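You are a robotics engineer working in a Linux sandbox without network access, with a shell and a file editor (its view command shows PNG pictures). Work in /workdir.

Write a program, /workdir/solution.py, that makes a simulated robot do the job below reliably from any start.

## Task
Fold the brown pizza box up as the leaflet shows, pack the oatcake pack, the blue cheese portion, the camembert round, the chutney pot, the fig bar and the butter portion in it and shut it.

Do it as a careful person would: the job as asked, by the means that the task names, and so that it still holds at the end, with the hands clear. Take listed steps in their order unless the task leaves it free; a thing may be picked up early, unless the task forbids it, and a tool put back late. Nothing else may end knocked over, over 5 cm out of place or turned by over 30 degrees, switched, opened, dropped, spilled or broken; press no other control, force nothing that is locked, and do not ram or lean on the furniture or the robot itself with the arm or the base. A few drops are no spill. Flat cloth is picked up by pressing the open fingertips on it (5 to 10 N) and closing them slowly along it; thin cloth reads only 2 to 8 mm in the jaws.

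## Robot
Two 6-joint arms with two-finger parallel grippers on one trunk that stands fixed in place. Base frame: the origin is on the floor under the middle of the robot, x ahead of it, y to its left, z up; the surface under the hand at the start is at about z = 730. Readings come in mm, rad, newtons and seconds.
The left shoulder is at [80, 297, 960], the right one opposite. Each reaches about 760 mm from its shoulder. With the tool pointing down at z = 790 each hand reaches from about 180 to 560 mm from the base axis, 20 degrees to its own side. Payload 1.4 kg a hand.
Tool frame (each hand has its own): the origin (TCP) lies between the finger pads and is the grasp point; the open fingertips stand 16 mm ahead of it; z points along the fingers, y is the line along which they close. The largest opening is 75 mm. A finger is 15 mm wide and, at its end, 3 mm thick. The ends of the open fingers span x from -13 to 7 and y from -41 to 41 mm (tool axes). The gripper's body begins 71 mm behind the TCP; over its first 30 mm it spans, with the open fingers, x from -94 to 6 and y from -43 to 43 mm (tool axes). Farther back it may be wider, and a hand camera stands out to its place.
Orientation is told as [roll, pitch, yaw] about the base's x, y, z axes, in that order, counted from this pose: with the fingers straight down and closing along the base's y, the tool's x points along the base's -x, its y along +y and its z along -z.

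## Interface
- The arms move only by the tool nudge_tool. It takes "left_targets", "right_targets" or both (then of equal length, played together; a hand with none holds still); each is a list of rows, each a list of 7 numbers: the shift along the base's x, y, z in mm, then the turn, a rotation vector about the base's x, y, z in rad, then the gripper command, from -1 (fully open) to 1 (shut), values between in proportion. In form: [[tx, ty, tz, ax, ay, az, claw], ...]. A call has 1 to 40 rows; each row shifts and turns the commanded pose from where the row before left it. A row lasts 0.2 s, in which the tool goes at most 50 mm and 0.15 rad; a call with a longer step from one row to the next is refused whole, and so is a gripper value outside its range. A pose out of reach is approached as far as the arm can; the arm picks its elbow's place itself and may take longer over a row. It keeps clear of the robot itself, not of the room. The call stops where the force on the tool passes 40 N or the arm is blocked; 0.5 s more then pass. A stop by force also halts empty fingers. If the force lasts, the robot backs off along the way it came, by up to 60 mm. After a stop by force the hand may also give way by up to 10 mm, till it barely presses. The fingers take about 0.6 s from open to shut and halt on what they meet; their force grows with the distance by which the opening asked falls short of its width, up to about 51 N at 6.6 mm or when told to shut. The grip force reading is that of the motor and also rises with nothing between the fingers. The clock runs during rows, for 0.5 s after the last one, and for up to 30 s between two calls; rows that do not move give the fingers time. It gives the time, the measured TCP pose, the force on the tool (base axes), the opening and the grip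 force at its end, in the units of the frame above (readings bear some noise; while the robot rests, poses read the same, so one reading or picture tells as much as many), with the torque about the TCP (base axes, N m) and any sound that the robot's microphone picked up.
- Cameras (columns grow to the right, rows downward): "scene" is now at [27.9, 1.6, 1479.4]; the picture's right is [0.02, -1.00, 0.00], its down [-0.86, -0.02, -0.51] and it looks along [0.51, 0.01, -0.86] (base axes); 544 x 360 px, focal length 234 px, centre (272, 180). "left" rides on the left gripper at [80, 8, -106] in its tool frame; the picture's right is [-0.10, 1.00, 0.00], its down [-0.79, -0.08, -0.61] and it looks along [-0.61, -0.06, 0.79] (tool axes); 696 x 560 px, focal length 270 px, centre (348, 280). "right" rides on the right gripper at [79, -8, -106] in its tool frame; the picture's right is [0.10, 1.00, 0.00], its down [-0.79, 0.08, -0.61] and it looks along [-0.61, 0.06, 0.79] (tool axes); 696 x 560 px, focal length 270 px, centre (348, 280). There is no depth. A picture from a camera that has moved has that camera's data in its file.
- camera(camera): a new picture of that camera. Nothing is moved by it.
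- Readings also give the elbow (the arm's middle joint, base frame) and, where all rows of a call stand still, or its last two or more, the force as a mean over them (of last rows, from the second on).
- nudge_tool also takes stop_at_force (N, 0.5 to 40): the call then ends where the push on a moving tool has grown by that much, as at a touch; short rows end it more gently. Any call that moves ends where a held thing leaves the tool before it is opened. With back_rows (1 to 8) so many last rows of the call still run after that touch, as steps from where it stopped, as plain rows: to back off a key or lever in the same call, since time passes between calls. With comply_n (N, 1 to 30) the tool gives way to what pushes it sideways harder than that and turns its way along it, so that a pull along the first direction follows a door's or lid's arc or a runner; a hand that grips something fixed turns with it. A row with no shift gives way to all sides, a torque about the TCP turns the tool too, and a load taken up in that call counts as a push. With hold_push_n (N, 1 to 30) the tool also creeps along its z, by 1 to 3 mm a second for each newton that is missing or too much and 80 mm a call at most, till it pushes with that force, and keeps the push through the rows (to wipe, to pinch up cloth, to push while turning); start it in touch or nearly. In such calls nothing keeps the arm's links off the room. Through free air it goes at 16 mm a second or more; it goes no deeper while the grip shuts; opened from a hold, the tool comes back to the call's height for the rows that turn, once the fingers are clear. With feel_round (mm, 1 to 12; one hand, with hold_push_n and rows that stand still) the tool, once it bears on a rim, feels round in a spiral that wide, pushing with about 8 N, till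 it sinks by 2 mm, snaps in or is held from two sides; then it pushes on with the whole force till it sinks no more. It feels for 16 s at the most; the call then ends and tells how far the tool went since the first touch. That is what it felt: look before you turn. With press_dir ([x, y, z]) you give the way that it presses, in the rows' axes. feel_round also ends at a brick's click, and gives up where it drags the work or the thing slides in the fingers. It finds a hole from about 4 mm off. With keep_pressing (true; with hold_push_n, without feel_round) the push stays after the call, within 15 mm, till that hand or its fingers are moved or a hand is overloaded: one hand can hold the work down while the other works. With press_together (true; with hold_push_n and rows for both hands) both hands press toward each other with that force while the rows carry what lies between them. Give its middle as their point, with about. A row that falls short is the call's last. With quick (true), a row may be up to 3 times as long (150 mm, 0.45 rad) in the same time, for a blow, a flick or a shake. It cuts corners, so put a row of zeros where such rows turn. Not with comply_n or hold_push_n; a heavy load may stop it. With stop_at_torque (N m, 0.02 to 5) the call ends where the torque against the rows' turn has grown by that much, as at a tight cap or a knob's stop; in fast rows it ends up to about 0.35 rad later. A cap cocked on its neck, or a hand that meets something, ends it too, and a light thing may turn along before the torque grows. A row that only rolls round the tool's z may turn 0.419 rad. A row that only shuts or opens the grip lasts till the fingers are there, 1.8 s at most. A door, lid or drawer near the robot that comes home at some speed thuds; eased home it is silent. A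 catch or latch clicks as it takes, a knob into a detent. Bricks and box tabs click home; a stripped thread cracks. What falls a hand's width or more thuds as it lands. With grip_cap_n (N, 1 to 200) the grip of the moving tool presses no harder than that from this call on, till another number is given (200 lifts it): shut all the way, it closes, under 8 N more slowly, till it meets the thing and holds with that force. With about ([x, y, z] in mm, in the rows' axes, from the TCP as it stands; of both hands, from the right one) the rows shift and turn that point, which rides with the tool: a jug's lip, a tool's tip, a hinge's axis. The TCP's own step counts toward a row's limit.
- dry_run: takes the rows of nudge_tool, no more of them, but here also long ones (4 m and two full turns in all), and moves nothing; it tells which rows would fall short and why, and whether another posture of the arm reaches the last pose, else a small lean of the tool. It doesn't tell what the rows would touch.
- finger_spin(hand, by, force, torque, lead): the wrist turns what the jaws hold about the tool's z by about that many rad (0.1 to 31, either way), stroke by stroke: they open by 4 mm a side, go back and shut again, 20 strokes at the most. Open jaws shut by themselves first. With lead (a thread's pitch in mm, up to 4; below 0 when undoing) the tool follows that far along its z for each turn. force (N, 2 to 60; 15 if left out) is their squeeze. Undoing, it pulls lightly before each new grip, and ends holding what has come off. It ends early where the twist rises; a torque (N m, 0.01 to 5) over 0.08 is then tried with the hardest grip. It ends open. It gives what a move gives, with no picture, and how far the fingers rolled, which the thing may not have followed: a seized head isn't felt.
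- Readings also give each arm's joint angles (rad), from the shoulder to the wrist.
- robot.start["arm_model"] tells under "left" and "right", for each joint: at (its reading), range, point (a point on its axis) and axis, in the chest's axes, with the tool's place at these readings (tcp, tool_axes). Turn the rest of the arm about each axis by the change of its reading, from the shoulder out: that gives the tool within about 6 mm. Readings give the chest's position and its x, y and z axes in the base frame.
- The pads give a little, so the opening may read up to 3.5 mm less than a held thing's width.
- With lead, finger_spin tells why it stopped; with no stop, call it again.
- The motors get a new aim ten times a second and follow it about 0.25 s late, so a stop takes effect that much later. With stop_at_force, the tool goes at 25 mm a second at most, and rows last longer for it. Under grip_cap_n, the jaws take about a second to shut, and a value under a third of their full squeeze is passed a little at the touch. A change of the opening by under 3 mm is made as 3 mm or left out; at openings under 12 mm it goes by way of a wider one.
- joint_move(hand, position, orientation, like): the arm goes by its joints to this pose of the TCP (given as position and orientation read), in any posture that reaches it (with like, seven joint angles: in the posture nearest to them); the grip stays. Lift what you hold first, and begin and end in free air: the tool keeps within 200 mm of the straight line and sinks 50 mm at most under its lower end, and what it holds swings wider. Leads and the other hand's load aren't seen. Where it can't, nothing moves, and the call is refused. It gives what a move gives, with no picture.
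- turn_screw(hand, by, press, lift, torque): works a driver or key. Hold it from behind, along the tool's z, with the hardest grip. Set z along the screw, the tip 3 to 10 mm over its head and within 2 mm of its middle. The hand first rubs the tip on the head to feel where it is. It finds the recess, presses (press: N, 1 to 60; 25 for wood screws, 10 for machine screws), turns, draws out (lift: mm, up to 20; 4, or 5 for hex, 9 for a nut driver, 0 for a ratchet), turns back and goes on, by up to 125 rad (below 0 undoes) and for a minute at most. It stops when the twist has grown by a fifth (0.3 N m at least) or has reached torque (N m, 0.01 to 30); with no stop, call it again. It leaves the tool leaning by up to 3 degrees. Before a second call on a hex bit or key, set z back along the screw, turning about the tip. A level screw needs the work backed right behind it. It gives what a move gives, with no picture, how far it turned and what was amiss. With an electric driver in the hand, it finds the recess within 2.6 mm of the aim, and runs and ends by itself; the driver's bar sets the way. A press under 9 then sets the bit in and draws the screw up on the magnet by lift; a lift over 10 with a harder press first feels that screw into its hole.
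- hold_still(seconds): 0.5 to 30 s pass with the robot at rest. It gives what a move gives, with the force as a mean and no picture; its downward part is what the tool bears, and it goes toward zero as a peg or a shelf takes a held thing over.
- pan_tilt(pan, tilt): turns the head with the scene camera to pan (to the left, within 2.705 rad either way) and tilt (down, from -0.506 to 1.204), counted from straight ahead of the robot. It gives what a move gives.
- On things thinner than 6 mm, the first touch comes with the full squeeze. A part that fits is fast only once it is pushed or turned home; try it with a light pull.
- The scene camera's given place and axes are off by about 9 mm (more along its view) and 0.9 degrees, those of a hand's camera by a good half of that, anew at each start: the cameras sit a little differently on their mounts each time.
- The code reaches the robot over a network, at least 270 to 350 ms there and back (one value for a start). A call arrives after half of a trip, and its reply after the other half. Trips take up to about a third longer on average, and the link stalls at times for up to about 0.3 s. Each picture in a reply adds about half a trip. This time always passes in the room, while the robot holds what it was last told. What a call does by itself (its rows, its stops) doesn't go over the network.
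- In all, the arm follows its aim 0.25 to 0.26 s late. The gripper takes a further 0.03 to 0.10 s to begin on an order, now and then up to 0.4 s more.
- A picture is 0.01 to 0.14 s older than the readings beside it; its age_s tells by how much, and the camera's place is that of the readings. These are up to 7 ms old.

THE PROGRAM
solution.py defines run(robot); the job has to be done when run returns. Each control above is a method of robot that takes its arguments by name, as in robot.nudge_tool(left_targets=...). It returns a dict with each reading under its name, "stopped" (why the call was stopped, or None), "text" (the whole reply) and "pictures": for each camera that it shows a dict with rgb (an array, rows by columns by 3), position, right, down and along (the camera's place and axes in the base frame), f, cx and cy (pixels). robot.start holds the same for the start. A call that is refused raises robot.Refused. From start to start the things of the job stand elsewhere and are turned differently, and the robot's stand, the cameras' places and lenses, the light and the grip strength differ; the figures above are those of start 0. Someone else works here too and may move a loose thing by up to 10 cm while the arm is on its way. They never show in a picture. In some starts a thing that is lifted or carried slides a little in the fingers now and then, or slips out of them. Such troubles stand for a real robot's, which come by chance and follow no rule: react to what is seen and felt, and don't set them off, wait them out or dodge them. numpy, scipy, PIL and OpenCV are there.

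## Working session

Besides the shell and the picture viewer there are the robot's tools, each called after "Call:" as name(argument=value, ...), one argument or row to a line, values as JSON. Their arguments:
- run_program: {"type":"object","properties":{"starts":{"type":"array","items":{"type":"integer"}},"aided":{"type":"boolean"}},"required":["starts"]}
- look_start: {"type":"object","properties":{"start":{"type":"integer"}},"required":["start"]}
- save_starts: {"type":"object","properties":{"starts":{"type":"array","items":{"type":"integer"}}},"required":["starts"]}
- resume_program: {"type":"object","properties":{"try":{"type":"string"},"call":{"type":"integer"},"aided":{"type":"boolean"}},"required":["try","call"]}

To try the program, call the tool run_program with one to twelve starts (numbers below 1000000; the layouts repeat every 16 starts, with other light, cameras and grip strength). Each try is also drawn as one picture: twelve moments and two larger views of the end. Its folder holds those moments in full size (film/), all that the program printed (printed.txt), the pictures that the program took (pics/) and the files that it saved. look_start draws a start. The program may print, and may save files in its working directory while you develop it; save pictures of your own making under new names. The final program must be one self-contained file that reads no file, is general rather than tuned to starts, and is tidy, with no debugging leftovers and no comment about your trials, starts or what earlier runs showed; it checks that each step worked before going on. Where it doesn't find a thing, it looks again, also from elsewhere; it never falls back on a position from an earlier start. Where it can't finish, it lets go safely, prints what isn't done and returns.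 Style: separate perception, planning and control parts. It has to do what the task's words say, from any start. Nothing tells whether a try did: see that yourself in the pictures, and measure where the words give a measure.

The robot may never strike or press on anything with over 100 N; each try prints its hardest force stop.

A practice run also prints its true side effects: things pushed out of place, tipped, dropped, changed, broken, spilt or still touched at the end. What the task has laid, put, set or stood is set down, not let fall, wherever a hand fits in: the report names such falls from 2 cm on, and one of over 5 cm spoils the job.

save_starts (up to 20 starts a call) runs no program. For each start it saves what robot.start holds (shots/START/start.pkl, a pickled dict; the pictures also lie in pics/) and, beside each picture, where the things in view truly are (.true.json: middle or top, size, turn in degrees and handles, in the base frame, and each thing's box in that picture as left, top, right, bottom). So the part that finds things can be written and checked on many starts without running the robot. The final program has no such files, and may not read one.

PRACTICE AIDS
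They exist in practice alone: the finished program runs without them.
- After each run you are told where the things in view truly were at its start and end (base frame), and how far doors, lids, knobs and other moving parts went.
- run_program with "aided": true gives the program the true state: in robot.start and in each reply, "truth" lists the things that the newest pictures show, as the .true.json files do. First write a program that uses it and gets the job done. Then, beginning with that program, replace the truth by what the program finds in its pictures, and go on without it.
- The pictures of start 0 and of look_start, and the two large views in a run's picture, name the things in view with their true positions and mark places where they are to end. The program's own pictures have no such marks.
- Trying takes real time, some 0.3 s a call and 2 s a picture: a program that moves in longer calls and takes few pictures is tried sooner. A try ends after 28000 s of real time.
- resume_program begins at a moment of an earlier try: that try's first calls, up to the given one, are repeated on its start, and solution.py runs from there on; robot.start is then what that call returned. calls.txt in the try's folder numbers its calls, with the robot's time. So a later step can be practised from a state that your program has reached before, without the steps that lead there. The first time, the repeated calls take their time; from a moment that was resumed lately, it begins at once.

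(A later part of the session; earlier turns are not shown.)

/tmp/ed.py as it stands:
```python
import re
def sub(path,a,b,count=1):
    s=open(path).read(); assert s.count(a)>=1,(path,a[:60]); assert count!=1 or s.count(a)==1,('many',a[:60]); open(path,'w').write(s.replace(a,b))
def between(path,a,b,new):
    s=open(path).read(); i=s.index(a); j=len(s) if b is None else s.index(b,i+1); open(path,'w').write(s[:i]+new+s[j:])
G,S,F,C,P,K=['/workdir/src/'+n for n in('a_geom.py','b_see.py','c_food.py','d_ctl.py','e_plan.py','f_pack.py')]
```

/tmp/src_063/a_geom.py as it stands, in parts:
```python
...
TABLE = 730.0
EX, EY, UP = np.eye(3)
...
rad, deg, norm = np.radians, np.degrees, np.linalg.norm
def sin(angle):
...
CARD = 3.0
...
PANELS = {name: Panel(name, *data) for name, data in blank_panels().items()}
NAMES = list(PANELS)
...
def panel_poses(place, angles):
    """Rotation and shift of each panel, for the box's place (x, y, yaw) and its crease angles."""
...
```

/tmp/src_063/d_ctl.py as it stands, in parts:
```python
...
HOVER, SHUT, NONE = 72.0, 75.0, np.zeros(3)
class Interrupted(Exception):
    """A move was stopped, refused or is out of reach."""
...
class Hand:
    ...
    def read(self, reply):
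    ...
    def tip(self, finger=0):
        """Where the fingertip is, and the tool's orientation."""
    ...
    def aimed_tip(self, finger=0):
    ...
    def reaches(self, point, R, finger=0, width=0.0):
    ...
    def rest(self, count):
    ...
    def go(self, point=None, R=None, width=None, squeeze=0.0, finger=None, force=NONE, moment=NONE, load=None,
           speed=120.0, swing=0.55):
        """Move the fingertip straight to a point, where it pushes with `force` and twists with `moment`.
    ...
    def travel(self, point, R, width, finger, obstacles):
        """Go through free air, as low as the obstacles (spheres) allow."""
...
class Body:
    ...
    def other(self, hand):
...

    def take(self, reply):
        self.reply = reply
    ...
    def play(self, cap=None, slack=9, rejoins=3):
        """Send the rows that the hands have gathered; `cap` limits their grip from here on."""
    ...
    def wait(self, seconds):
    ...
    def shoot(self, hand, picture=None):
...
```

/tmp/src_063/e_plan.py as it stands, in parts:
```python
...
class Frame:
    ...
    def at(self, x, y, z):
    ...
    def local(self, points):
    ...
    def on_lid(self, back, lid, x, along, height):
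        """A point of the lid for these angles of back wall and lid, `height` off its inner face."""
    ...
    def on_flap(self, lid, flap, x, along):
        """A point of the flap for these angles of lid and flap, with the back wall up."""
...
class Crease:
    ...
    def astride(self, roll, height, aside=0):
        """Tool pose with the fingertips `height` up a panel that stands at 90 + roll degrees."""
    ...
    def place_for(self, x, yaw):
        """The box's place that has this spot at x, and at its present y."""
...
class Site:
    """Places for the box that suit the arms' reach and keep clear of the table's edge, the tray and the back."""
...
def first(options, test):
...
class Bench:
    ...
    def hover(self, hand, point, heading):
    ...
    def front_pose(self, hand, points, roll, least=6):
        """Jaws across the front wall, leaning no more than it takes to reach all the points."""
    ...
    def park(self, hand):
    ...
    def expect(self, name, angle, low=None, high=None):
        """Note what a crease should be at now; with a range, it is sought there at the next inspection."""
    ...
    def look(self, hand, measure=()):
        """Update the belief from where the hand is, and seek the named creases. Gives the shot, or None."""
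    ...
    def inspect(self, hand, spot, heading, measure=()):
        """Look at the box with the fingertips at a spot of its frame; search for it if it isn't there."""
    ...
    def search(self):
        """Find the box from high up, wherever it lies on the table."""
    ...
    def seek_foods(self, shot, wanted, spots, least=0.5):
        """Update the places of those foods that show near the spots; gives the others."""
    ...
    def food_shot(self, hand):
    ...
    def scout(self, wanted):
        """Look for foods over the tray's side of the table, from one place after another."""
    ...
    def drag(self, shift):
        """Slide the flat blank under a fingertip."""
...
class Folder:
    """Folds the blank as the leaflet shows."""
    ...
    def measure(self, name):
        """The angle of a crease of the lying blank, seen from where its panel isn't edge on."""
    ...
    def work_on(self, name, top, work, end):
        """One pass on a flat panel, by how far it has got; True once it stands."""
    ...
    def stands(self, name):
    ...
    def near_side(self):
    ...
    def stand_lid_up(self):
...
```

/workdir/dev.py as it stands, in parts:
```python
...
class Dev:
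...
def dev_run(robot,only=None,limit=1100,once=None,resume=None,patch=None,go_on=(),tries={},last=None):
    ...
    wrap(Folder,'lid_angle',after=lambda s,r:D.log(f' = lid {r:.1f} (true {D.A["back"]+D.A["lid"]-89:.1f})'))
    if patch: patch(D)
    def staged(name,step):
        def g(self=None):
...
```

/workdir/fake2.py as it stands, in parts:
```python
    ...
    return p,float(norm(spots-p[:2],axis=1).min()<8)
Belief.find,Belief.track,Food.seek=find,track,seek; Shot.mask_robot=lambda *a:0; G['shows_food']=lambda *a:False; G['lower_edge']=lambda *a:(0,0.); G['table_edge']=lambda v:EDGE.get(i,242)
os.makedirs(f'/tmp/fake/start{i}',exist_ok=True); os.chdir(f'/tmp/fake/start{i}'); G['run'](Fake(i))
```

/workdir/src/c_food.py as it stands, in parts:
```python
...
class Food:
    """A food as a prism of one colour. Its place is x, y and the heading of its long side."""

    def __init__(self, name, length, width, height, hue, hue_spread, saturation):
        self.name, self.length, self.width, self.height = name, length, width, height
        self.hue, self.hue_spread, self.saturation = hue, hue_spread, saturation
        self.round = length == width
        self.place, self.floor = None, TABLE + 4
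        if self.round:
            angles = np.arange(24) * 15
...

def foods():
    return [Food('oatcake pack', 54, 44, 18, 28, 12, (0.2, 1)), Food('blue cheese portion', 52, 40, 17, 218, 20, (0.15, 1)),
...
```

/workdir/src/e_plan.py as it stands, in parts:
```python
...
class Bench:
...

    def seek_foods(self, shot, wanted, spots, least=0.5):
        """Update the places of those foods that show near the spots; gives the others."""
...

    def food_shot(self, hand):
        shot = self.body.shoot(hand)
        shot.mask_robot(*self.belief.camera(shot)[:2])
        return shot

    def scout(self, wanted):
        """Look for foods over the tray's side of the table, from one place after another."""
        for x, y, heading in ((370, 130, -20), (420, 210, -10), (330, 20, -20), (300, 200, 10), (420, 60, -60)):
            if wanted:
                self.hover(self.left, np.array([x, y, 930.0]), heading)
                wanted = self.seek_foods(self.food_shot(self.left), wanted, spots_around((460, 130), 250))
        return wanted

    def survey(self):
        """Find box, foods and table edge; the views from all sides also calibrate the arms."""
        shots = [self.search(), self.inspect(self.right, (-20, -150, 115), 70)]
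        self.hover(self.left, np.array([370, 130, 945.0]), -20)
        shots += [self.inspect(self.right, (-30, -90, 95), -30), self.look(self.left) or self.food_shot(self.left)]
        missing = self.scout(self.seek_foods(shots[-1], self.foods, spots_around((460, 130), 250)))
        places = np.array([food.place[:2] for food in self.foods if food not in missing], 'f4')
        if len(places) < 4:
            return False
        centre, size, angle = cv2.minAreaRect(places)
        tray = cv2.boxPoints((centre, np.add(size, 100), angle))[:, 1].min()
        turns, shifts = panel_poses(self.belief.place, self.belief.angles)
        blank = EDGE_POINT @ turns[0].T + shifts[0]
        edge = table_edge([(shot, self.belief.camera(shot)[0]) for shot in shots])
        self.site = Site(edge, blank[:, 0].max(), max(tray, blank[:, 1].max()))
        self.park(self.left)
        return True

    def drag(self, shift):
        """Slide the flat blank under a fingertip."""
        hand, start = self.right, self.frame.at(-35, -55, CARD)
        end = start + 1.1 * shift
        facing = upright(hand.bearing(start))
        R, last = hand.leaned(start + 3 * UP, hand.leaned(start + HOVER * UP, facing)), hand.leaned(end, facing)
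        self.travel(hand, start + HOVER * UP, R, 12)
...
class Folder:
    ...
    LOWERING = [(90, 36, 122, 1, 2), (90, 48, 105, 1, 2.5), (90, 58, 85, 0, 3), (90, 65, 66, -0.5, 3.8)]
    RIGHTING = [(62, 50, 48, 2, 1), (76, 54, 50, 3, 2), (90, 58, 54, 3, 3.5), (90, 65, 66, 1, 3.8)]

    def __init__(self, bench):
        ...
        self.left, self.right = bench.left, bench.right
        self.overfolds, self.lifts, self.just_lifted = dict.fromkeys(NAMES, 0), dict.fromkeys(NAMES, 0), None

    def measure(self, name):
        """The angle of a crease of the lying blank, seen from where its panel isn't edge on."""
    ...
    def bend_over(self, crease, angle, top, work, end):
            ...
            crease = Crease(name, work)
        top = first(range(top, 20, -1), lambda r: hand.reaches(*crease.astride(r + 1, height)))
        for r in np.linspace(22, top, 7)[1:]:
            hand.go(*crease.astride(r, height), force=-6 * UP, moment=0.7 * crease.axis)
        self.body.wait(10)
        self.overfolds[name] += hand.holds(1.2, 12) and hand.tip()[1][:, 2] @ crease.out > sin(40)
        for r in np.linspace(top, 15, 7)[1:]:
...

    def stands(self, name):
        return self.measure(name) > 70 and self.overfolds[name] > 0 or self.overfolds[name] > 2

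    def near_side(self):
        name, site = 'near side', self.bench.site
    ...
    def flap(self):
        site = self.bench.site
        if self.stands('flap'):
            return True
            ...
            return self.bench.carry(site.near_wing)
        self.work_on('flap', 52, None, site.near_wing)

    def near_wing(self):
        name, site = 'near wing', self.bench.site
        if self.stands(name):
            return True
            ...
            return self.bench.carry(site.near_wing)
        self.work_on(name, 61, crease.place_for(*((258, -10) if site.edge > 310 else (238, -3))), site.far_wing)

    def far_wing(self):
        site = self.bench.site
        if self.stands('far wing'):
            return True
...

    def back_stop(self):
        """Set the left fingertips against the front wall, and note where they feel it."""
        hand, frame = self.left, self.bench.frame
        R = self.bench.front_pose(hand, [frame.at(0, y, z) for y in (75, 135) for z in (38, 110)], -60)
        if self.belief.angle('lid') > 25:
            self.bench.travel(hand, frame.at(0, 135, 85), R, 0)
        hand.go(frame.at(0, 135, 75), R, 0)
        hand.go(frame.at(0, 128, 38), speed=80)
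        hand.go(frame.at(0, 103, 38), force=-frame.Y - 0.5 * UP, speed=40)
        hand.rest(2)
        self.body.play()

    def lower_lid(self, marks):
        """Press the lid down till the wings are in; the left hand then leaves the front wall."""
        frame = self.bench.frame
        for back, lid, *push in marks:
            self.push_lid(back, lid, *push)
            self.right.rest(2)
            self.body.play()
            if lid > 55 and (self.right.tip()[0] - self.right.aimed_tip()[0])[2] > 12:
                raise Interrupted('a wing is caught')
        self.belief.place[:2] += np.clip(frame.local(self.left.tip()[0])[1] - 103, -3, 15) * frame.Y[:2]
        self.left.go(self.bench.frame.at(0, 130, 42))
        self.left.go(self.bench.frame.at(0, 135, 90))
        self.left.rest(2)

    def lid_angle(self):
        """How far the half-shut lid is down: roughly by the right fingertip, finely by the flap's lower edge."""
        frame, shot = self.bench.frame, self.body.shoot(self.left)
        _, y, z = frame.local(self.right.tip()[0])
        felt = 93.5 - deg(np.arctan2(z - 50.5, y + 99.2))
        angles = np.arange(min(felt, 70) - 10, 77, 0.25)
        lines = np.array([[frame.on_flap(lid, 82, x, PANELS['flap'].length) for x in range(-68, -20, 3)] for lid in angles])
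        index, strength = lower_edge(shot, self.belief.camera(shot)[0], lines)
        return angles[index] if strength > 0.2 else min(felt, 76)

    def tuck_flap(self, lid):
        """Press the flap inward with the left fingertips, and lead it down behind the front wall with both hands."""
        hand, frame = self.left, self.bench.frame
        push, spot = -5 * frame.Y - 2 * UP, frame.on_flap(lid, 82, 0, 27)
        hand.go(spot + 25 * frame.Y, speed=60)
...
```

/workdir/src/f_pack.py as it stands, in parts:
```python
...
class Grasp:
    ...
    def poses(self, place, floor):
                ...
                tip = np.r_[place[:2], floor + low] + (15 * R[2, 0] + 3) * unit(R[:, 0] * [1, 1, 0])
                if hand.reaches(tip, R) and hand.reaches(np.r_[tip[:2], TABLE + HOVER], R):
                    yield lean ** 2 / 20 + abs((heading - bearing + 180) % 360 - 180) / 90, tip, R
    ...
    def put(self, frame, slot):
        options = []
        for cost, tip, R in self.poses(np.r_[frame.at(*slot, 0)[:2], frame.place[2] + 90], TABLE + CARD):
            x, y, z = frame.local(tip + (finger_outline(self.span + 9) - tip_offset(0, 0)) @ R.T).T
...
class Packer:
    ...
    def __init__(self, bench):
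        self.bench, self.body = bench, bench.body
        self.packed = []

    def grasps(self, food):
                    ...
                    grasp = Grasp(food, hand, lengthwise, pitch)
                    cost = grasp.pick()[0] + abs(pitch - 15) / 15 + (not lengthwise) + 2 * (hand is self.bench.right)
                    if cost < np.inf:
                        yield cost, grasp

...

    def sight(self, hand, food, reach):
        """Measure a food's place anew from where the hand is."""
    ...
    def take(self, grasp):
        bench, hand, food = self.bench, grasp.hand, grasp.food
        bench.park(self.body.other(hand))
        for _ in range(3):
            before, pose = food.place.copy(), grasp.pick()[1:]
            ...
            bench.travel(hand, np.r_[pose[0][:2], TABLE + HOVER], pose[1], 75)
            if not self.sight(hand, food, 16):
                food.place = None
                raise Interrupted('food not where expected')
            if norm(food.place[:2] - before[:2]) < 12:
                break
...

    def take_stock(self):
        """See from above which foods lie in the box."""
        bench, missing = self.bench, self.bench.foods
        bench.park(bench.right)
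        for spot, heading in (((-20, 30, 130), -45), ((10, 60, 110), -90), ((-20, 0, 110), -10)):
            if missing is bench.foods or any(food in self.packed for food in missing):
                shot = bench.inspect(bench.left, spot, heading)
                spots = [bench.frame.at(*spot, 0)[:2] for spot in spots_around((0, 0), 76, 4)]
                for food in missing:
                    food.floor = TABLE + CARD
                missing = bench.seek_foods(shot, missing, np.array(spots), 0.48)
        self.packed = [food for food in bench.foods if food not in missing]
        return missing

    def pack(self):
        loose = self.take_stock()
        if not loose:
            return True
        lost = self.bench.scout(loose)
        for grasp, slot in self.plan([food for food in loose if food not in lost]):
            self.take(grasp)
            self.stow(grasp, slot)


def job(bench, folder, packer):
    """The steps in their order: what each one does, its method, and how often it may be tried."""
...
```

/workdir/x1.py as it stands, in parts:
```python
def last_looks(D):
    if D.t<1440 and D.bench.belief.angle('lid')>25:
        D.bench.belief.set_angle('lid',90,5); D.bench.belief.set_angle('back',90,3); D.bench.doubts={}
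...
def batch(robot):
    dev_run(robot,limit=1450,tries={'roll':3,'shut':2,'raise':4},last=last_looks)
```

```bash
cd /workdir; cat > /tmp/e3.py <<'EOF'
exec(open('/tmp/ed.py').read())
# perception
sub(F,'''def foods():''','''def shadow_band(shot, camera, lines):
    """How many of these lines, listed from the top down, differ in brightness from the face on which the first ones lie."""
    profile = np.median(lookup(shot.grey, camera.project(lines)[0]), axis=1)
    return (abs(profile - profile[:8].max()) > 0.3).sum()


def foods():''')
# bench
between(P,"    def seek_foods(self","    def food_shot(","")
between(P,"    def scout(self","    def drag(",'''    def scout(self, wanted):
        """Look for foods over the tray's side of the table, from one place after another; gives those that were found."""
        best = dict.fromkeys(wanted, (None, 0.4))
        for x, y, heading in ((370, 130, -20), (420, 210, -10), (330, 20, -20), (300, 200, 10), (420, 60, -60)):
            unsure = [food for food in wanted if best[food][1] < 0.52]
            if unsure:
                self.hover(self.left, np.array([x, y, 930.0]), heading)
                shot, camera = self.food_shot(self.left)
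                for food in unsure:
                    best[food] = max(best[food], food.seek(shot, camera, spots_around((460, 130), 250)), key=lambda fit: fit[1])
        for food in wanted:
            food.place = best[food][0]
        return [food for food in wanted if food.place is not None]

    def survey(self):
        """Find box, foods and table edge; the views from all sides also calibrate the arms."""
        shots = [self.search(), self.inspect(self.right, (-20, -150, 115), 70)]
        self.hover(self.left, np.array([370, 130, 945.0]), -20)
        shots += [self.inspect(self.right, (-30, -90, 95), -30), self.look(self.left) or self.food_shot(self.left)[0]]
        places = np.array([food.place[:2] for food in self.scout(self.foods)], 'f4')
        if len(places) < 4:
            return False
        centre, size, angle = cv2.minAreaRect(places)
        tray = cv2.boxPoints((centre, np.add(size, 100), angle))[:, 1].min()
        turns, shifts = panel_poses(self.belief.place, self.belief.angles)
        blank = EDGE_POINT @ turns[0].T + shifts[0]
        edge = table_edge([(shot, self.belief.camera(shot)[0]) for shot in shots])
        self.site = Site(edge, blank[:, 0].max(), max(tray, blank[:, 1].max()))
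        self.park(self.left)
        return True

''')
sub(P,'''        shot.mask_robot(*self.belief.camera(shot)[:2])
        return shot
''','''        camera, tool, _ = self.belief.camera(shot)
        shot.mask_robot(camera, tool)
        return shot, camera
''')
# folder
sub(P,'''        top = first(range(top, 20, -1), lambda r: hand.reaches(*crease.astride(r + 1, height)))
''','''        enough, top = min(top - 10, 40), first(range(top, 20, -1), lambda r: hand.reaches(*crease.astride(r + 1, height)))
''')
sub(P,"@ crease.out > sin(40)","@ crease.out > sin(enough)")
between(P,"    def stands(self","    def near_side(",'''    def stands(self, name, good=70):
        """Whether a panel has been bent over and stays up; one that isn't good yet gets another go."""
        angle, overfolds = self.measure(name), self.overfolds[name]
        return overfolds > 2 or overfolds > 0 and angle > (good if overfolds == 1 else min(good, 70))

''')
sub(P,"if self.stands('flap'):","if self.stands('flap', 62):")
sub(P,"self.work_on('flap', 52, None, site.near_wing)","self.work_on('flap', round(self.FLAP / 0.665 - 77), None, site.near_wing)")
sub(P,'''        name, site = 'near wing', self.bench.site
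        if self.stands(name):''','''        name, site = 'near wing', self.bench.site
        if self.stands(name, 84):''')
sub(P,"if self.stands('far wing'):","if self.stands('far wing', 84):")
sub(P,"crease.place_for(*((258, -10) if site.edge > 310 else (238, -3)))","crease.place_for(np.clip(site.edge - 55, 220, 258), -10 if site.edge > 310 else -3)")
sub(P,"(90, 58, 54, 3, 3.5), (90, 65, 66, 1, 3.8)]\n",'''(90, 57, 54, 3, 3.2), (90, 62, 66, 0, 3.2)]

    # The flap's way in: how far the lid has gone from where it was found to its last angle, the flap's angle, the left push
    # inward and down, the right push forward and down, and the number of steps to this mark.
    FLAP = 78
    TUCKING = [(0, 78, 0, 0, -0.5, 3.8, 0), (0, 88, 2.2, 0.8, 0.7, 3.5, 3), (0, 106, 6, 0.7, 4, 4.3, 4), (1, 106, 6, 0.3, 4, 4.5, 10)]
''')
sub(P,"dict.fromkeys(NAMES, 0), None\n","dict.fromkeys(NAMES, 0), None\n        self.tucked = False\n")
between(P,"    def back_stop(",None,'''    def back_stop(self):
        """Set the left fingertips against the front wall, so that the box doesn't slide."""
        hand, frame = self.left, self.bench.frame
        R = self.bench.front_pose(hand, [frame.at(0, y, z) for y in (75, 135) for z in (38, 110)], -60)
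        if hand.aimed_tip()[0][2] > TABLE + 100:
            self.bench.travel(hand, frame.at(0, 135, 85), R, 0)
        hand.go(frame.at(0, 135, 75), R, 0)
        hand.go(frame.at(0, 128, 38), speed=80)
        hand.go(frame.at(0, 103, 38), force=-frame.Y - 0.5 * UP, speed=40)
        hand.rest(2)
        self.body.play()

    def lower_lid(self, marks):
        """Press the lid down till the wings are in; the left hand then leaves the front wall, where it has felt the box's place."""
        frame = self.bench.frame
        self.back_stop()
        self.belief.loosen(6, 2)
        self.bench.expect('back', 45, 0, 95)
        for back, lid, *push in marks:
            self.push_lid(back, lid, *push)
            self.right.rest(2)
            self.body.play()
            if lid > 55 and (self.right.tip()[0] - self.right.aimed_tip()[0])[2] > 12:
                raise Interrupted('a wing is caught')
            self.belief.set_angle('lid', max(0.665 * (lid - 15), self.belief.angle('lid')), 8)    # as it would spring back
        self.belief.place[:2] += np.clip(frame.local(self.left.tip()[0])[1] - 103, -3, 15) * frame.Y[:2]
        self.left.go(self.bench.frame.at(0, 130, 42))
        self.left.go(self.bench.frame.at(0, 135, 90))
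        self.left.rest(2)

    def lid_angle(self):
        """How far the half-shut lid is down: roughly by the right fingertip, finely by the flap's lower edge."""
        frame, shot = self.bench.frame, self.body.shoot(self.left)
        _, y, z = frame.local(self.right.tip()[0])
        felt = 93.5 - deg(np.arctan2(z - 50.5, y + 99.2))
        angles = np.arange(min(felt, 70) - 10, 77, 0.25)
        lines = np.array([[frame.on_flap(lid, self.FLAP, x, PANELS['flap'].length) for x in range(-68, -20, 3)] for lid in angles])
        index, strength = lower_edge(shot, self.belief.camera(shot)[0], lines)
        return angles[index] if strength > 0.2 else min(felt, 76)

    def tuck_flap(self, lid):
        """Press the flap inward with the left fingertips and lead it down behind the front wall; tells whether it went in."""
        left, right, frame = self.left, self.right, self.bench.frame
        spot = frame.on_flap(lid, self.FLAP, 0, 28)
        left.go(spot + 25 * frame.Y, speed=60)
        left.rest(1)
        self.body.settle(left)
        left.go(spot, speed=40)
        left.rest(2)
        self.body.play()
        self.belief.set_angle('lid', 47, 8)
        offset, marks = right.aimed_tip()[0] - frame.on_lid(90, lid, -5, 66, -4), np.array(self.TUCKING)
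        marks[0, 1] = self.FLAP
        for start, end in zip(marks, marks[1:]):
            for share, flap, inward, down, forward, press, _ in np.linspace(start, end, int(end[-1]) + 1)[1:]:
                angle = lid + share * (80.5 - lid)
                right.go(frame.on_lid(90, angle, -5, 66, -4) + offset, force=forward * frame.Y - press * UP)
                left.go(frame.on_flap(angle, flap, 0, 28), force=-inward * frame.Y - down * UP)
        self.push_lid(90, 86, 58, 4, 11)
        left.rest(2)
        left.go(force=-3 * frame.Y)
        right.rest(4)
        self.body.play()
        tucked = frame.local(right.tip()[0])[2] < 58
        if not tucked:
            self.push_lid(*self.RIGHTING[-1])
            self.body.play()
        left.go(frame.at(0, 125, 64), speed=50)
        self.body.play()
        return tucked

    def tuck_in(self):
        """Push the lid over from behind, lower its wings into the box and tuck the flap in."""
        bench, right, marks = self.bench, self.right, self.LOWERING
        if self.belief.angle('lid') > 30:
            bench.inspect(self.left, (0, 120, 110), -60)
            start, marks = bench.frame.on_lid(45, 45, -5, 50, -25), self.RIGHTING
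            bench.travel(right, start, bench.front_pose(right, [start], 45, 20), 0)
        else:
            self.stand_lid_up()
        for _ in range(3):
            self.lower_lid(marks)
            lid, marks = self.lid_angle(), self.RIGHTING[-1:]
            if lid < 60:
                self.push_lid(90, 68, 66, 0, 4.3)
                right.rest(3)
                lid = self.lid_angle()
            if self.tuck_flap(lid):
                return True
        raise Interrupted('the flap stays outside')

    def is_shut(self):
        """Look at the box from the front: no food may show, and no more than a slit under the lid."""
        bench, hand = self.bench, self.left
        view = bench.frame.at(0, 160, 130)
        hand.go(view, bench.front_pose(hand, [view], -45), 60)
        self.body.wait(5)
        for name in ('back', 'near back ear', 'far back ear'):
            bench.expect(name, 89, 80, 95)
        self.belief.set_angle('lid', 91, 2)
        self.belief.loosen(5, 2)
        shot = bench.look(hand) or bench.food_shot(hand)[0]
        frame, camera = bench.frame, self.belief.camera(shot)[0]
        self.tucked = not shows_food(shot, camera, np.array([frame.at(*spot, 21) for spot in spots_around((0, 5), 88, 4)]))
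        slit = np.array([[frame.at(x, 90, z) for x in range(-82, -20, 3)] for z in range(92, 50, -1)])
        return self.tucked and shadow_band(shot, camera, slit) <= 12

    def shut(self):
        """Tuck the lid in, and hold it pressed home till its creases have set."""
        bench, right = self.bench, self.right
        bench.park(right)
        if self.tucked:
            start = bench.frame.at(-5, -45, 95)
            bench.travel(right, start, bench.front_pose(right, [start], 19, 20), 0)
            self.push_lid(90, 84, 58, 0, 2)
        else:
            self.tucked = self.tuck_in()
        self.push_lid(90, 90, 58, 3, 17)
        self.body.wait(30)
        right.go()
        right.go(right.aimed_tip()[0] + 90 * UP - 50 * bench.frame.Y, speed=70)
        shut = self.is_shut()
        if not self.tucked:
            self.belief.set_angle('back', 50, 8)
            self.belief.set_angle('lid', 47, 8)
        return shut
''')
# packer
sub(K,"hand.reaches(np.r_[tip[:2], TABLE + HOVER], R):","hand.reaches(np.r_[tip[:2], TABLE + HOVER + 10], R):")
sub(K,"        self.packed = []\n","        self.packed, self.tried = [], []\n")
sub(K,"+ 2 * (hand is self.bench.right)\n","+ 2 * (hand is self.bench.right)\n                    cost += self.tried.count((food, hand, lengthwise, pitch))\n")
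between(K,"    def sight(self","    def take(self",'''    def sight(self, hand, food):
        """Measure a food's place anew from where the hand is; a faint fit counts only where the food was expected."""
        place, quality = food.seek(*self.bench.food_shot(hand), spots_around(food.place, 16, 4))
        if quality < 0.28 or quality < 0.44 and norm(place[:2] - food.place[:2]) > 6:
            raise Interrupted('food not where expected')
        food.place = place

''')
sub(K,"""            if not self.sight(hand, food, 16):
                food.place = None
                raise Interrupted('food not where expected')
""","""            self.sight(hand, food)
""")
sub(K,"""        bench.park(self.body.other(hand))
        for _ in range(3):""","""        self.tried.append((food, hand, grasp.lengthwise, grasp.pitch))
        bench.park(self.body.other(hand))
        for _ in range(3):""")
between(K,"    def take_stock(","def job(",'''    def take_stock(self):
        """See from above which foods lie in the box; gives the others. One that wasn't put there has to show clearly."""
        bench, missing = self.bench, list(self.bench.foods)
        bench.park(bench.right)
        for view, (spot, heading) in enumerate((((-20, 30, 130), -45), ((10, 60, 110), -90), ((-20, 0, 110), -10))):
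            if not view or any(food in self.packed for food in missing):
                shot = bench.inspect(bench.left, spot, heading)
                spots = np.array([bench.frame.at(*spot, 0)[:2] for spot in spots_around((0, 0), 76, 4)])
                for food in list(missing):
                    food.place, quality = food.seek(shot, bench.belief.camera(shot)[0], spots)
                    if quality > (0.47 if food in self.packed else 0.58):
                        missing.remove(food)
        self.packed = [food for food in bench.foods if food not in missing]
        return missing

    def pack(self):
        loose = self.take_stock()
        if not loose:
            return True
        for grasp, slot in self.plan(self.bench.scout(loose)):
            self.take(grasp)
            self.stow(grasp, slot)


''')
EOF
python3 /tmp/e3.py; grep -n "floor" src/*.py
```

```text
src/c_food.py:30:        self.place, self.floor = None, TABLE + 4
src/c_food.py:62:        total, count, top = 0, 0, self.floor + self.height
src/c_food.py:63:        for height, weight in ((top, 1 - 0.4 * facing), (self.floor, 0.6 * facing)):
src/c_food.py:77:        pixels = camera.project(np.c_[spots, np.full(len(spots), self.floor + self.height)])[0]
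src/f_pack.py:18:    def poses(self, place, floor):
src/f_pack.py:20:        hand, centre = self.hand, np.r_[place[:2], floor + self.food.height / 2]
src/f_pack.py:27:                tip = np.r_[place[:2], floor + low] + (15 * R[2, 0] + 3) * unit(R[:, 0] * [1, 1, 0])
src/f_pack.py:33:        return min(self.poses(self.food.place, self.food.floor), key=lambda p: p[0], default=(np.inf,))
src/f_pack.py:145:                    food.place, food.floor = np.r_[bench.frame.at(*slot, 0)[:2], bench.frame.place[2] + 90], TABLE + CARD
```

```bash
cd /workdir; cat > /tmp/e4.py <<'EOF'
exec(open('/tmp/ed.py').read())
sub(F,'''Its place is x, y and the heading of its long side."""
''','''Its place is x, y and the heading of its long side."""

    floor = TABLE + 3.5    # in the tray as in the box
''')
sub(F,"""        self.round = length == width
        self.place, self.floor = None, TABLE + 4
""","""        self.round, self.place = length == width, None
""")
sub(K,"def poses(self, place, floor):","def poses(self, place):")
sub(K,"hand, centre = self.hand, np.r_[place[:2], floor + self.food.height / 2]","hand, centre = self.hand, np.r_[place[:2], Food.floor + self.food.height / 2]")
sub(K,"np.r_[place[:2], floor + low]","np.r_[place[:2], Food.floor + low]")
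sub(K,"self.poses(self.food.place, self.food.floor)","self.poses(self.food.place)")
sub(K,"frame.place[2] + 90], TABLE + CARD):","frame.place[2] + 90]):")
sub(K,"food.place, food.floor = np.r_[bench.frame.at(*slot, 0)[:2], bench.frame.place[2] + 90], TABLE + CARD","food.place = np.r_[bench.frame.at(*slot, 0)[:2], bench.frame.place[2] + 90]")
sub('/workdir/dev.py',"    if patch: patch(D)\n","""    wrap(Folder,'tuck_flap',after=lambda s,r,*a:D.log(f' = tucked {r}'))
    wrap(Folder,'is_shut',after=lambda s,r:D.log(f' = shut {r} tucked {s.tucked}'))
    sb=shadow_band
    def band(*a): r=sb(*a); D.log(' = band',r); return r
    globals()['shadow_band']=band
    if patch: patch(D)
""")
sub('/workdir/fake2.py',"G['shows_food']=lambda *a:False;","G['shows_food']=lambda *a:False; BANDS=[20,0]; G['shadow_band']=lambda *a:BANDS.pop(0); _t=Folder.tuck_flap; TK=[0,1]; Folder.tuck_flap=lambda s,l:(_t(s,l),TK.pop(0))[1];")
sub('/workdir/x1.py',"    dev_run(robot,limit=1450,","    Folder.FLAP=(78,74)[this_start()%2]\n    dev_run(robot,limit=1550,")
sub('/workdir/x1.py',"D.t<1440","D.t<1540")
EOF
python3 /tmp/e4.py; ./mb.sh; time ./fk.sh 1 3 6 9 10 0 5 14; grep -A60 '^# shut' /tmp/fake/start3/log.txt | cut -c1-120 | head -70
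```

```text
== 1 The box is folded, packed and shut.  # END n=335 t=980 base=0
== 3 The box is folded, packed and shut.  # END n=328 t=960 base=0
# raise the back wall  > hold_front   !! ARMGAP 218 9
== 6 The box is folded, packed and shut.  # END n=337 t=981 base=0
== 9 The box is folded, packed and shut.  # END n=338 t=987 base=0
== 10 The box is folded, packed and shut.  # END n=338 t=989 base=0
# raise the back wall  > hold_front   !! ARMGAP 224 12
== 0 The box is folded, packed and shut.  # END n=333 t=978 base=0
# raise the back wall  > hold_front   !! ARMGAP 221 10
== 5 The box is folded, packed and shut.  # END n=331 t=968 base=0
# raise the back wall  > hold_front   !! ARMGAP 221 9
# pack the foods  > take fig bar left L1 p5   !! PLATE 280 left 16
== 14 The box is folded, packed and shut.  # END n=332 t=967 base=0
# raise the back wall  > hold_front   !! ARMGAP 222 11
# shut the lid n=284 t=787 cpu=13
 > stand_lid_up
 > hold_front
  285 790s L(-5 95 78) e(-0 0 -0) r(0 0 -0) f(0 -0 -2) w45 g0 
  287 794s L(-5 95 26) e(-0 0 -0) r(0 0 -0) f(0 -0 -2) w9 g0 
  288 795s L(-5 95 26) e(-0 0 -0) r(0 0 -0) f(0 -0 -12) w9 g0 
  289 803s R(-5 -103 190) e(-0 0 -0) r(0 0 0) f(1 1 -0) w0 g0 
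  290 805s L(-5 95 26) e(-0 0 -0) r(0 0 -0) f(-0 1 -13) w9 g0 R(-5 -58 176) e(-0 0 -0) r(0 0 0) f(1 1 -2) w0 g0 
 > lower_lid
 > back_stop
  291 811s L(-0 103 38) e(-0 0 -0) r(0 0 -0) f(0 -2 -1) w0 g0 
  292 814s R(-5 -31 152) e(-0 -0 -0) r(-0 0 0) f(1 2 -3) w0 g0 
  293 816s R(-5 -24 124) e(-0 -0 -0) r(-0 0 0) f(1 2 -4) w0 g0 
  294 818s R(-5 -29 99) e(-0 -0 -0) r(-0 0 0) f(1 1 -5) w0 g0 
  295 819s R(-5 -41 82) e(-0 -0 -0) r(-0 0 0) f(0 -1 -5) w0 g0 
  296 822s L(-0 135 90) e(-0 0 -0) r(0 0 -0) f(-0 1 1) w0 g0 
 = lid 65.0 (true -89.0)
 > tuck_flap 65
  298 824s L(-0 113 112) e(-0 0 -0) r(0 0 -0) f(-0 -0 -0) w0 g0 
  299 826s L(-0 88 112) e(-0 0 -0) r(0 0 -0) f(0 -1 -0) w0 g0 
  300 831s L(-0 82 57) e(-0 0 -0) r(0 0 -0) f(-0 -2 -0) w0 g0 R(-5 -42 58) e(-0 -0 -0) r(-0 0 0) f(0 4 -13) w0 g0 
  301 833s R(-5 -43 85) e(-0 -0 -0) r(-0 0 0) f(-0 -1 -2) w0 g0 
  302 835s L(-0 125 64) e(-0 0 -0) r(0 0 -0) f(-0 1 0) w0 g0 
 = tucked 0
 > lower_lid
 > back_stop
  303 837s L(-0 103 38) e(-0 0 -0) r(0 0 -0) f(0 -2 -1) w0 g0 
  304 839s R(-5 -43 85) e(-0 -0 -0) r(-0 0 0) f(-0 -1 -2) w0 g0 
  305 841s L(-0 135 90) e(-0 0 -0) r(0 0 -0) f(-0 1 1) w0 g0 
 = lid 62.0 (true -89.0)
 > tuck_flap 62
  307 844s L(-0 110 122) e(-0 0 -0) r(0 0 -0) f(-0 -0 -0) w0 g0 
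  308 846s L(-0 85 122) e(-0 0 -0) r(0 0 -0) f(0 -1 -0) w0 g0 
  309 851s L(-0 82 57) e(-0 0 -0) r(0 0 -0) f(-0 -2 -0) w0 g0 R(-5 -42 58) e(-0 -0 -0) r(-0 0 0) f(0 4 -13) w0 g0 
  310 852s R(-5 -43 85) e(-0 -0 -0) r(-0 0 0) f(-0 -1 -2) w0 g0 
  311 854s L(-0 125 64) e(-0 0 -0) r(0 0 -0) f(-0 1 0) w0 g0 
 = tucked 1
  312 856s R(-5 -41 54) e(-0 -0 -0) r(-0 0 0) f(0 3 -18) w0 g0 
  313 886s 
  314 890s L(-0 160 130) e(-0 0 -0) r(0 0 -0) f(-0 1 0) w60 g0 R(-5 -91 144) e(-0 -0 -0) r(-0 0 0) f(-1 -1 3) w0 g0 
  315 895s 
 = band 20
 = shut False tucked True
# shut the lid n=316 t=895 cpu=14
  317 899s R(-135 -469 200) e(-0 0 -0) r(0 0 0) f(-0 -0 0) w0 g0 
  318 905s R(-5 -41 55) e(-0 -0 -0) r(-0 0 0) f(0 4 -20) w0 g0 
  319 935s 
  320 938s L(-0 160 130) e(-0 0 -0) r(0 0 -0) f(-0 1 0) w60 g0 R(-5 -91 144) e(-0 -0 -0) r(-0 0 0) f(-1 -1 3) w0 g0 
  321 944s 
 = band 0
 = shut True tucked True
 > free_hands
 > withdraw left
  323 947s L(-3 181 161) e(-0 0 -0) r(0 0 -0) f(-0 1 1) w75 g0 
 > withdraw right
  324 951s R(-15 -100 181) e(-0 -0 -0) r(-0 0 0) f(-1 -1 3) w75 g0 
  325 954s L(-105 461 200) e(-0 -0 -0) r(-0 0 0) f(-0 0 1) w75 g0 
  326 957s R(-135 -469 200) e(-0 0 -0) r(0 0 0) f(-0 -0 0) w75 g0 
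 > search
  327 960s R(-25 -179 255) e(-0 -0 0) r(-0 0 0) f(-0 0 0) w60 g0 
# END n=328 t=960 base=0 front=0 rim=0 inner=0 back=0 lid=0 flap=0 NS=0 NFE=0 NBE=0 NW=0 FS=0 FFE=0 FBE=0 FW=0
real	1m12.487s
user	2m14.735s
sys	0m2.624s
```

Call:
run_program(
  starts=[128,129,130,131,132,133,134,135,136,137,140,141],
  aided=true,
)

```text
start 128: the program ran to its end; ended at 1218 s after 439 calls; force stops 0; side effects: none; picture: runs/064_start128/film.png
truly, at the start (base frame, mm): brown pizza box middle [495.0, -238.0, 731.0], turned 177.0 degrees; oatcake pack middle [366.0, 188.0, 743.0], turned -80.0 degrees; brown pizza box inside top [495.0, -240.0, 733.0], turned 177.0 degrees; blue cheese portion middle [378.0, 113.0, 742.0], turned -80.0 degrees; camembert round middle [450.0, 202.0, 743.0], turned -80.0 degrees; chutney pot middle [462.0, 127.0, 743.0], turned -80.0 degrees; fig bar middle [533.0, 216.0, 742.0], turned -80.0 degrees; butter portion middle [546.0, 141.0, 742.0], turned -80.0 degrees; brown pizza box right front ear middle [382.0, -108.0, 731.0], turned to -0.0 degrees (shut 90.0, open 0.0); brown pizza box right side middle [377.0, -232.0, 731.0], turned to 0.0 degrees (shut 90.0, open 0.0); brown pizza box front wall middle [501.0, -114.0, 731.0], turned to -0.0 degrees (shut 90.0, open 0.0); brown pizza box wall top middle [502.0, -86.0, 731.0], turned to -0.0 degrees (shut 90.0, open 0.0); brown pizza box inner wall middle [503.0, -59.0, 731.0], turned to 0.0 degrees (shut 90.0, open 0.0); brown pizza box right back ear middle [371.0, -356.0, 731.0], turned to 0.0 degrees (shut 90.0, open 0.0); brown pizza box back wall middle [489.0, -362.0, 731.0], turned to -0.0 degrees (shut 90.0, open 0.0); brown pizza box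 left front ear middle [619.0, -118.0, 731.0], turned to -0.0 degrees (shut 90.0, open 0.0)
truly, at the end (base frame, mm): brown pizza box middle [415.0, -89.0, 731.0], turned 177.0 degrees; brown pizza box inside top [415.0, -91.0, 733.0], turned 177.0 degrees; brown pizza box back wall middle [410.0, -189.0, 756.0], turned to 87.5 degrees (shut 90.0, open 0.0); brown pizza box right back ear middle [344.0, -182.0, 756.0], turned to 89.4 degrees (shut 90.0, open 0.0); brown pizza box lid middle [415.0, -96.0, 777.0], turned to 94.3 degrees (shut 90.0, open 0.0); brown pizza box right lid wing middle [326.0, -89.0, 758.0], turned to 90.1 degrees (shut 90.0, open 0.0); brown pizza box right side middle [321.0, -84.0, 756.0], turned to 89.6 degrees (shut 90.0, open 0.0); brown pizza box left side middle [509.0, -94.0, 756.0], turned to 89.6 degrees (shut 90.0, open 0.0); steel tray middle [456.0, 164.0, 736.0], turned -80.0 degrees; brown pizza box wall top middle [420.0, 7.0, 781.0], turned to 85.8 degrees (shut 90.0, open 0.0); brown pizza box inner wall middle [420.0, 3.0, 757.0], turned to 93.4 degrees (shut 90.0, open 0.0); brown pizza box right front ear middle [355.0, 10.0, 756.0], turned to 89.6 degrees (shut 90.0, open 0.0); brown pizza box front wall middle [420.0, 10.0, 756.0], turned to 89.4 degrees (shut 90.0, open 0.0); pizza box leaflet middle [762.0, -245.0, 863.0], turned -101.0 degrees
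truly, parts that move: brown pizza box right front ear turns from 90 (shut) to 0 (open) degrees: -0 at the start, -12.8 to 150.9 on the way, 89.6 at the end; brown pizza box right side turns from 90 (shut) to 0 (open) degrees: 0 at the start, 0 to 142.1 on the way, 89.6 at the end; brown pizza box front wall turns from 90 (shut) to 0 (open) degrees: -0 at the start, -2.1 to 90.6 on the way, 89.4 at the end; brown pizza box wall top turns from 90 (shut) to 0 (open) degrees: -0 at the start, -0.3 to 98.3 on the way, 85.8 at the end; brown pizza box inner wall turns from 90 (shut) to 0 (open) degrees: 0 at the start, 0 to 110.9 on the way, 93.4 at the end; brown pizza box right back ear turns from 90 (shut) to 0 (open) degrees: 0 at the start, -13.1 to 150.1 on the way, 89.4 at the end; brown pizza box back wall turns from 90 (shut) to 0 (open) degrees: -0 at the start, -1.3 to 90.5 on the way, 87.5 at the end; brown pizza box left front ear turns from 90 (shut) to 0 (open) degrees: -0 at the start, -28.2 to 142.3 on the way, 89.6 at the end
The box is folded, packed and shut.

start 129: the program ran to its end; ended at 1108 s after 386 calls; force stops 0; side effects: none; picture: runs/064_start129/film.png
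truly, at the start (base frame, mm): brown pizza box middle [403.0, -279.0, 731.0], turned 154.0 degrees; oatcake pack middle [350.0, 71.0, 743.0], turned -87.0 degrees; brown pizza box inside top [402.0, -281.0, 733.0], turned 154.0 degrees; blue cheese portion middle [355.0, -5.0, 742.0], turned -87.0 degrees; camembert round middle [435.0, 76.0, 743.0], turned -87.0 degrees; chutney pot middle [440.0, 0.0, 743.0], turned -87.0 degrees; fig bar middle [520.0, 81.0, 742.0], turned -87.0 degrees; butter portion middle [525.0, 5.0, 742.0], turned -87.0 degrees; steel tray middle [437.0, 38.0, 736.0], turned -87.0 degrees; brown pizza box right side middle [296.0, -228.0, 731.0], turned to 0.0 degrees (shut 90.0, open 0.0); brown pizza box right front ear middle [351.0, -115.0, 731.0], turned to -0.0 degrees (shut 90.0, open 0.0); brown pizza box right back ear middle [243.0, -339.0, 731.0], turned to 0.0 degrees (shut 90.0, open 0.0); brown pizza box inner wall middle [481.0, -118.0, 731.0], turned to 0.0 degrees (shut 90.0, open 0.0); brown pizza box front wall middle [457.0, -168.0, 731.0], turned to -0.0 degrees (shut 90.0, open 0.0); brown pizza box wall top middle [469.0, -143.0, 731.0], turned to -0.0 degrees (shut 90.0, open 0.0); brown pizza box back wall middle [349.0, -391.0, 731.0], turned to -0.0 degrees (shut 90.0, open 0.0)
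truly, at the end (base frame, mm): brown pizza box middle [415.0, -176.0, 731.0], turned 178.0 degrees; brown pizza box inside top [415.0, -178.0, 733.0], turned 178.0 degrees; brown pizza box lid middle [415.0, -184.0, 780.0], turned to 93.0 degrees (shut 90.0, open 0.0); brown pizza box back wall middle [412.0, -277.0, 756.0], turned to 87.4 degrees (shut 90.0, open 0.0); brown pizza box right back ear middle [345.0, -270.0, 756.0], turned to 89.4 degrees (shut 90.0, open 0.0); brown pizza box right lid wing middle [326.0, -177.0, 760.0], turned to 90.3 degrees (shut 90.0, open 0.0); brown pizza box right side middle [321.0, -173.0, 756.0], turned to 89.9 degrees (shut 90.0, open 0.0); brown pizza box left side middle [509.0, -180.0, 756.0], turned to 89.5 degrees (shut 90.0, open 0.0); brown pizza box wall top middle [418.0, -80.0, 781.0], turned to 83.5 degrees (shut 90.0, open 0.0); brown pizza box lid flap middle [418.0, -89.0, 759.0], turned to 86.7 degrees (shut 90.0, open 0.0); brown pizza box inner wall middle [418.0, -84.0, 757.0], turned to 95.6 degrees (shut 90.0, open 0.0); brown pizza box right front ear middle [354.0, -78.0, 756.0], turned to 89.6 degrees (shut 90.0, open 0.0); brown pizza box front wall middle [419.0, -77.0, 756.0], turned to 89.4 degrees (shut 90.0, open 0.0); steel tray middle [437.0, 38.0, 736.0], turned -87.0 degrees; pizza box leaflet middle [763.0, -326.0, 863.0], turned -101.0 degrees
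truly, parts that move: brown pizza box right side turns from 90 (shut) to 0 (open) degrees: 0 at the start, 0 to 145.9 on the way, 89.9 at the end; brown pizza box right front ear turns from 90 (shut) to 0 (open) degrees: -0 at the start, -23.1 to 151 on the way, 89.6 at the end; brown pizza box right back ear turns from 90 (shut) to 0 (open) degrees: 0 at the start, -23.5 to 150.3 on the way, 89.4 at the end; brown pizza box inner wall turns from 90 (shut) to 0 (open) degrees: 0 at the start, 0 to 111.6 on the way, 95.6 at the end; brown pizza box front wall turns from 90 (shut) to 0 (open) degrees: -0 at the start, -1.9 to 90.7 on the way, 89.4 at the end; brown pizza box wall top turns from 90 (shut) to 0 (open) degrees: -0 at the start, -0.1 to 98.4 on the way, 83.5 at the end; brown pizza box back wall turns from 90 (shut) to 0 (open) degrees: -0 at the start, -2 to 90.5 on the way, 87.4 at the end; brown pizza box right lid wing turns from 90 (shut) to 0 (open) degrees: 0 at the start, 0 to 152 on the way, 90.3 at the end
The box is folded, packed and shut.

start 130: the program ran to its end; ended at 1482 s after 520 calls; force stops 1, the hardest at 40 N; side effects: none; picture: runs/064_start130/film.png
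truly, at the start (base frame, mm): brown pizza box middle [547.0, -153.0, 731.0], turned 158.0 degrees; oatcake pack middle [490.0, 177.0, 743.0], turned 5.0 degrees; brown pizza box inside top [546.0, -154.0, 733.0], turned 158.0 degrees; blue cheese portion middle [565.0, 184.0, 742.0], turned 5.0 degrees; camembert round middle [482.0, 262.0, 743.0], turned 5.0 degrees; chutney pot middle [558.0, 268.0, 743.0], turned 5.0 degrees; fig bar middle [475.0, 347.0, 742.0], turned 5.0 degrees; butter portion middle [551.0, 353.0, 742.0], turned 5.0 degrees; brown pizza box right side middle [436.0, -109.0, 731.0], turned to 0.0 degrees (shut 90.0, open 0.0); brown pizza box right back ear middle [391.0, -223.0, 731.0], turned to 0.0 degrees (shut 90.0, open 0.0); brown pizza box right front ear middle [483.0, 7.0, 731.0], turned to -0.0 degrees (shut 90.0, open 0.0); brown pizza box right lid wing middle [355.0, -341.0, 731.0], turned to 0.0 degrees (shut 90.0, open 0.0); brown pizza box back wall middle [501.0, -268.0, 731.0], turned to -0.0 degrees (shut 90.0, open 0.0); brown pizza box front wall middle [592.0, -37.0, 731.0], turned to -0.0 degrees (shut 90.0, open 0.0); brown pizza box wall top middle [603.0, -12.0, 731.0], turned to -0.0 degrees (shut 90.0, open 0.0); brown pizza box inner wall middle [613.0, 14.0, 731.0], turned to 0.0 degrees (shut 90.0, open 0.0)
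truly, at the end (base frame, mm): brown pizza box middle [455.0, -96.0, 731.0], turned 179.0 degrees; oatcake pack middle [490.0, 177.0, 743.0], turned 5.0 degrees; brown pizza box inside top [455.0, -97.0, 733.0], turned 179.0 degrees; blue cheese portion middle [458.0, -131.0, 741.0], turned -2.0 degrees; camembert round middle [515.0, -145.0, 742.0], turned -93.0 degrees; chutney pot middle [558.0, 268.0, 743.0], turned 5.0 degrees; fig bar middle [475.0, 347.0, 742.0], turned 5.0 degrees; butter portion middle [551.0, 353.0, 742.0], turned 5.0 degrees; brown pizza box lid flap middle [451.0, -398.0, 863.0], turned to 77.5 degrees (shut 90.0, open 0.0); brown pizza box right lid wing middle [361.0, -313.0, 818.0], turned to 84.0 degrees (shut 90.0, open 0.0); steel tray middle [520.0, 265.0, 736.0], turned 5.0 degrees; brown pizza box lid middle [452.0, -321.0, 799.0], turned to 0.2 degrees (shut 90.0, open 0.0); brown pizza box left lid wing middle [542.0, -316.0, 818.0], turned to 88.5 degrees (shut 90.0, open 0.0); brown pizza box right back ear middle [387.0, -193.0, 756.0], turned to 85.2 degrees (shut 90.0, open 0.0); brown pizza box wall top middle [457.0, 0.0, 781.0], turned to 82.9 degrees (shut 90.0, open 0.0); brown pizza box back wall middle [454.0, -216.0, 743.0], turned to 28.1 degrees (shut 90.0, open 0.0)
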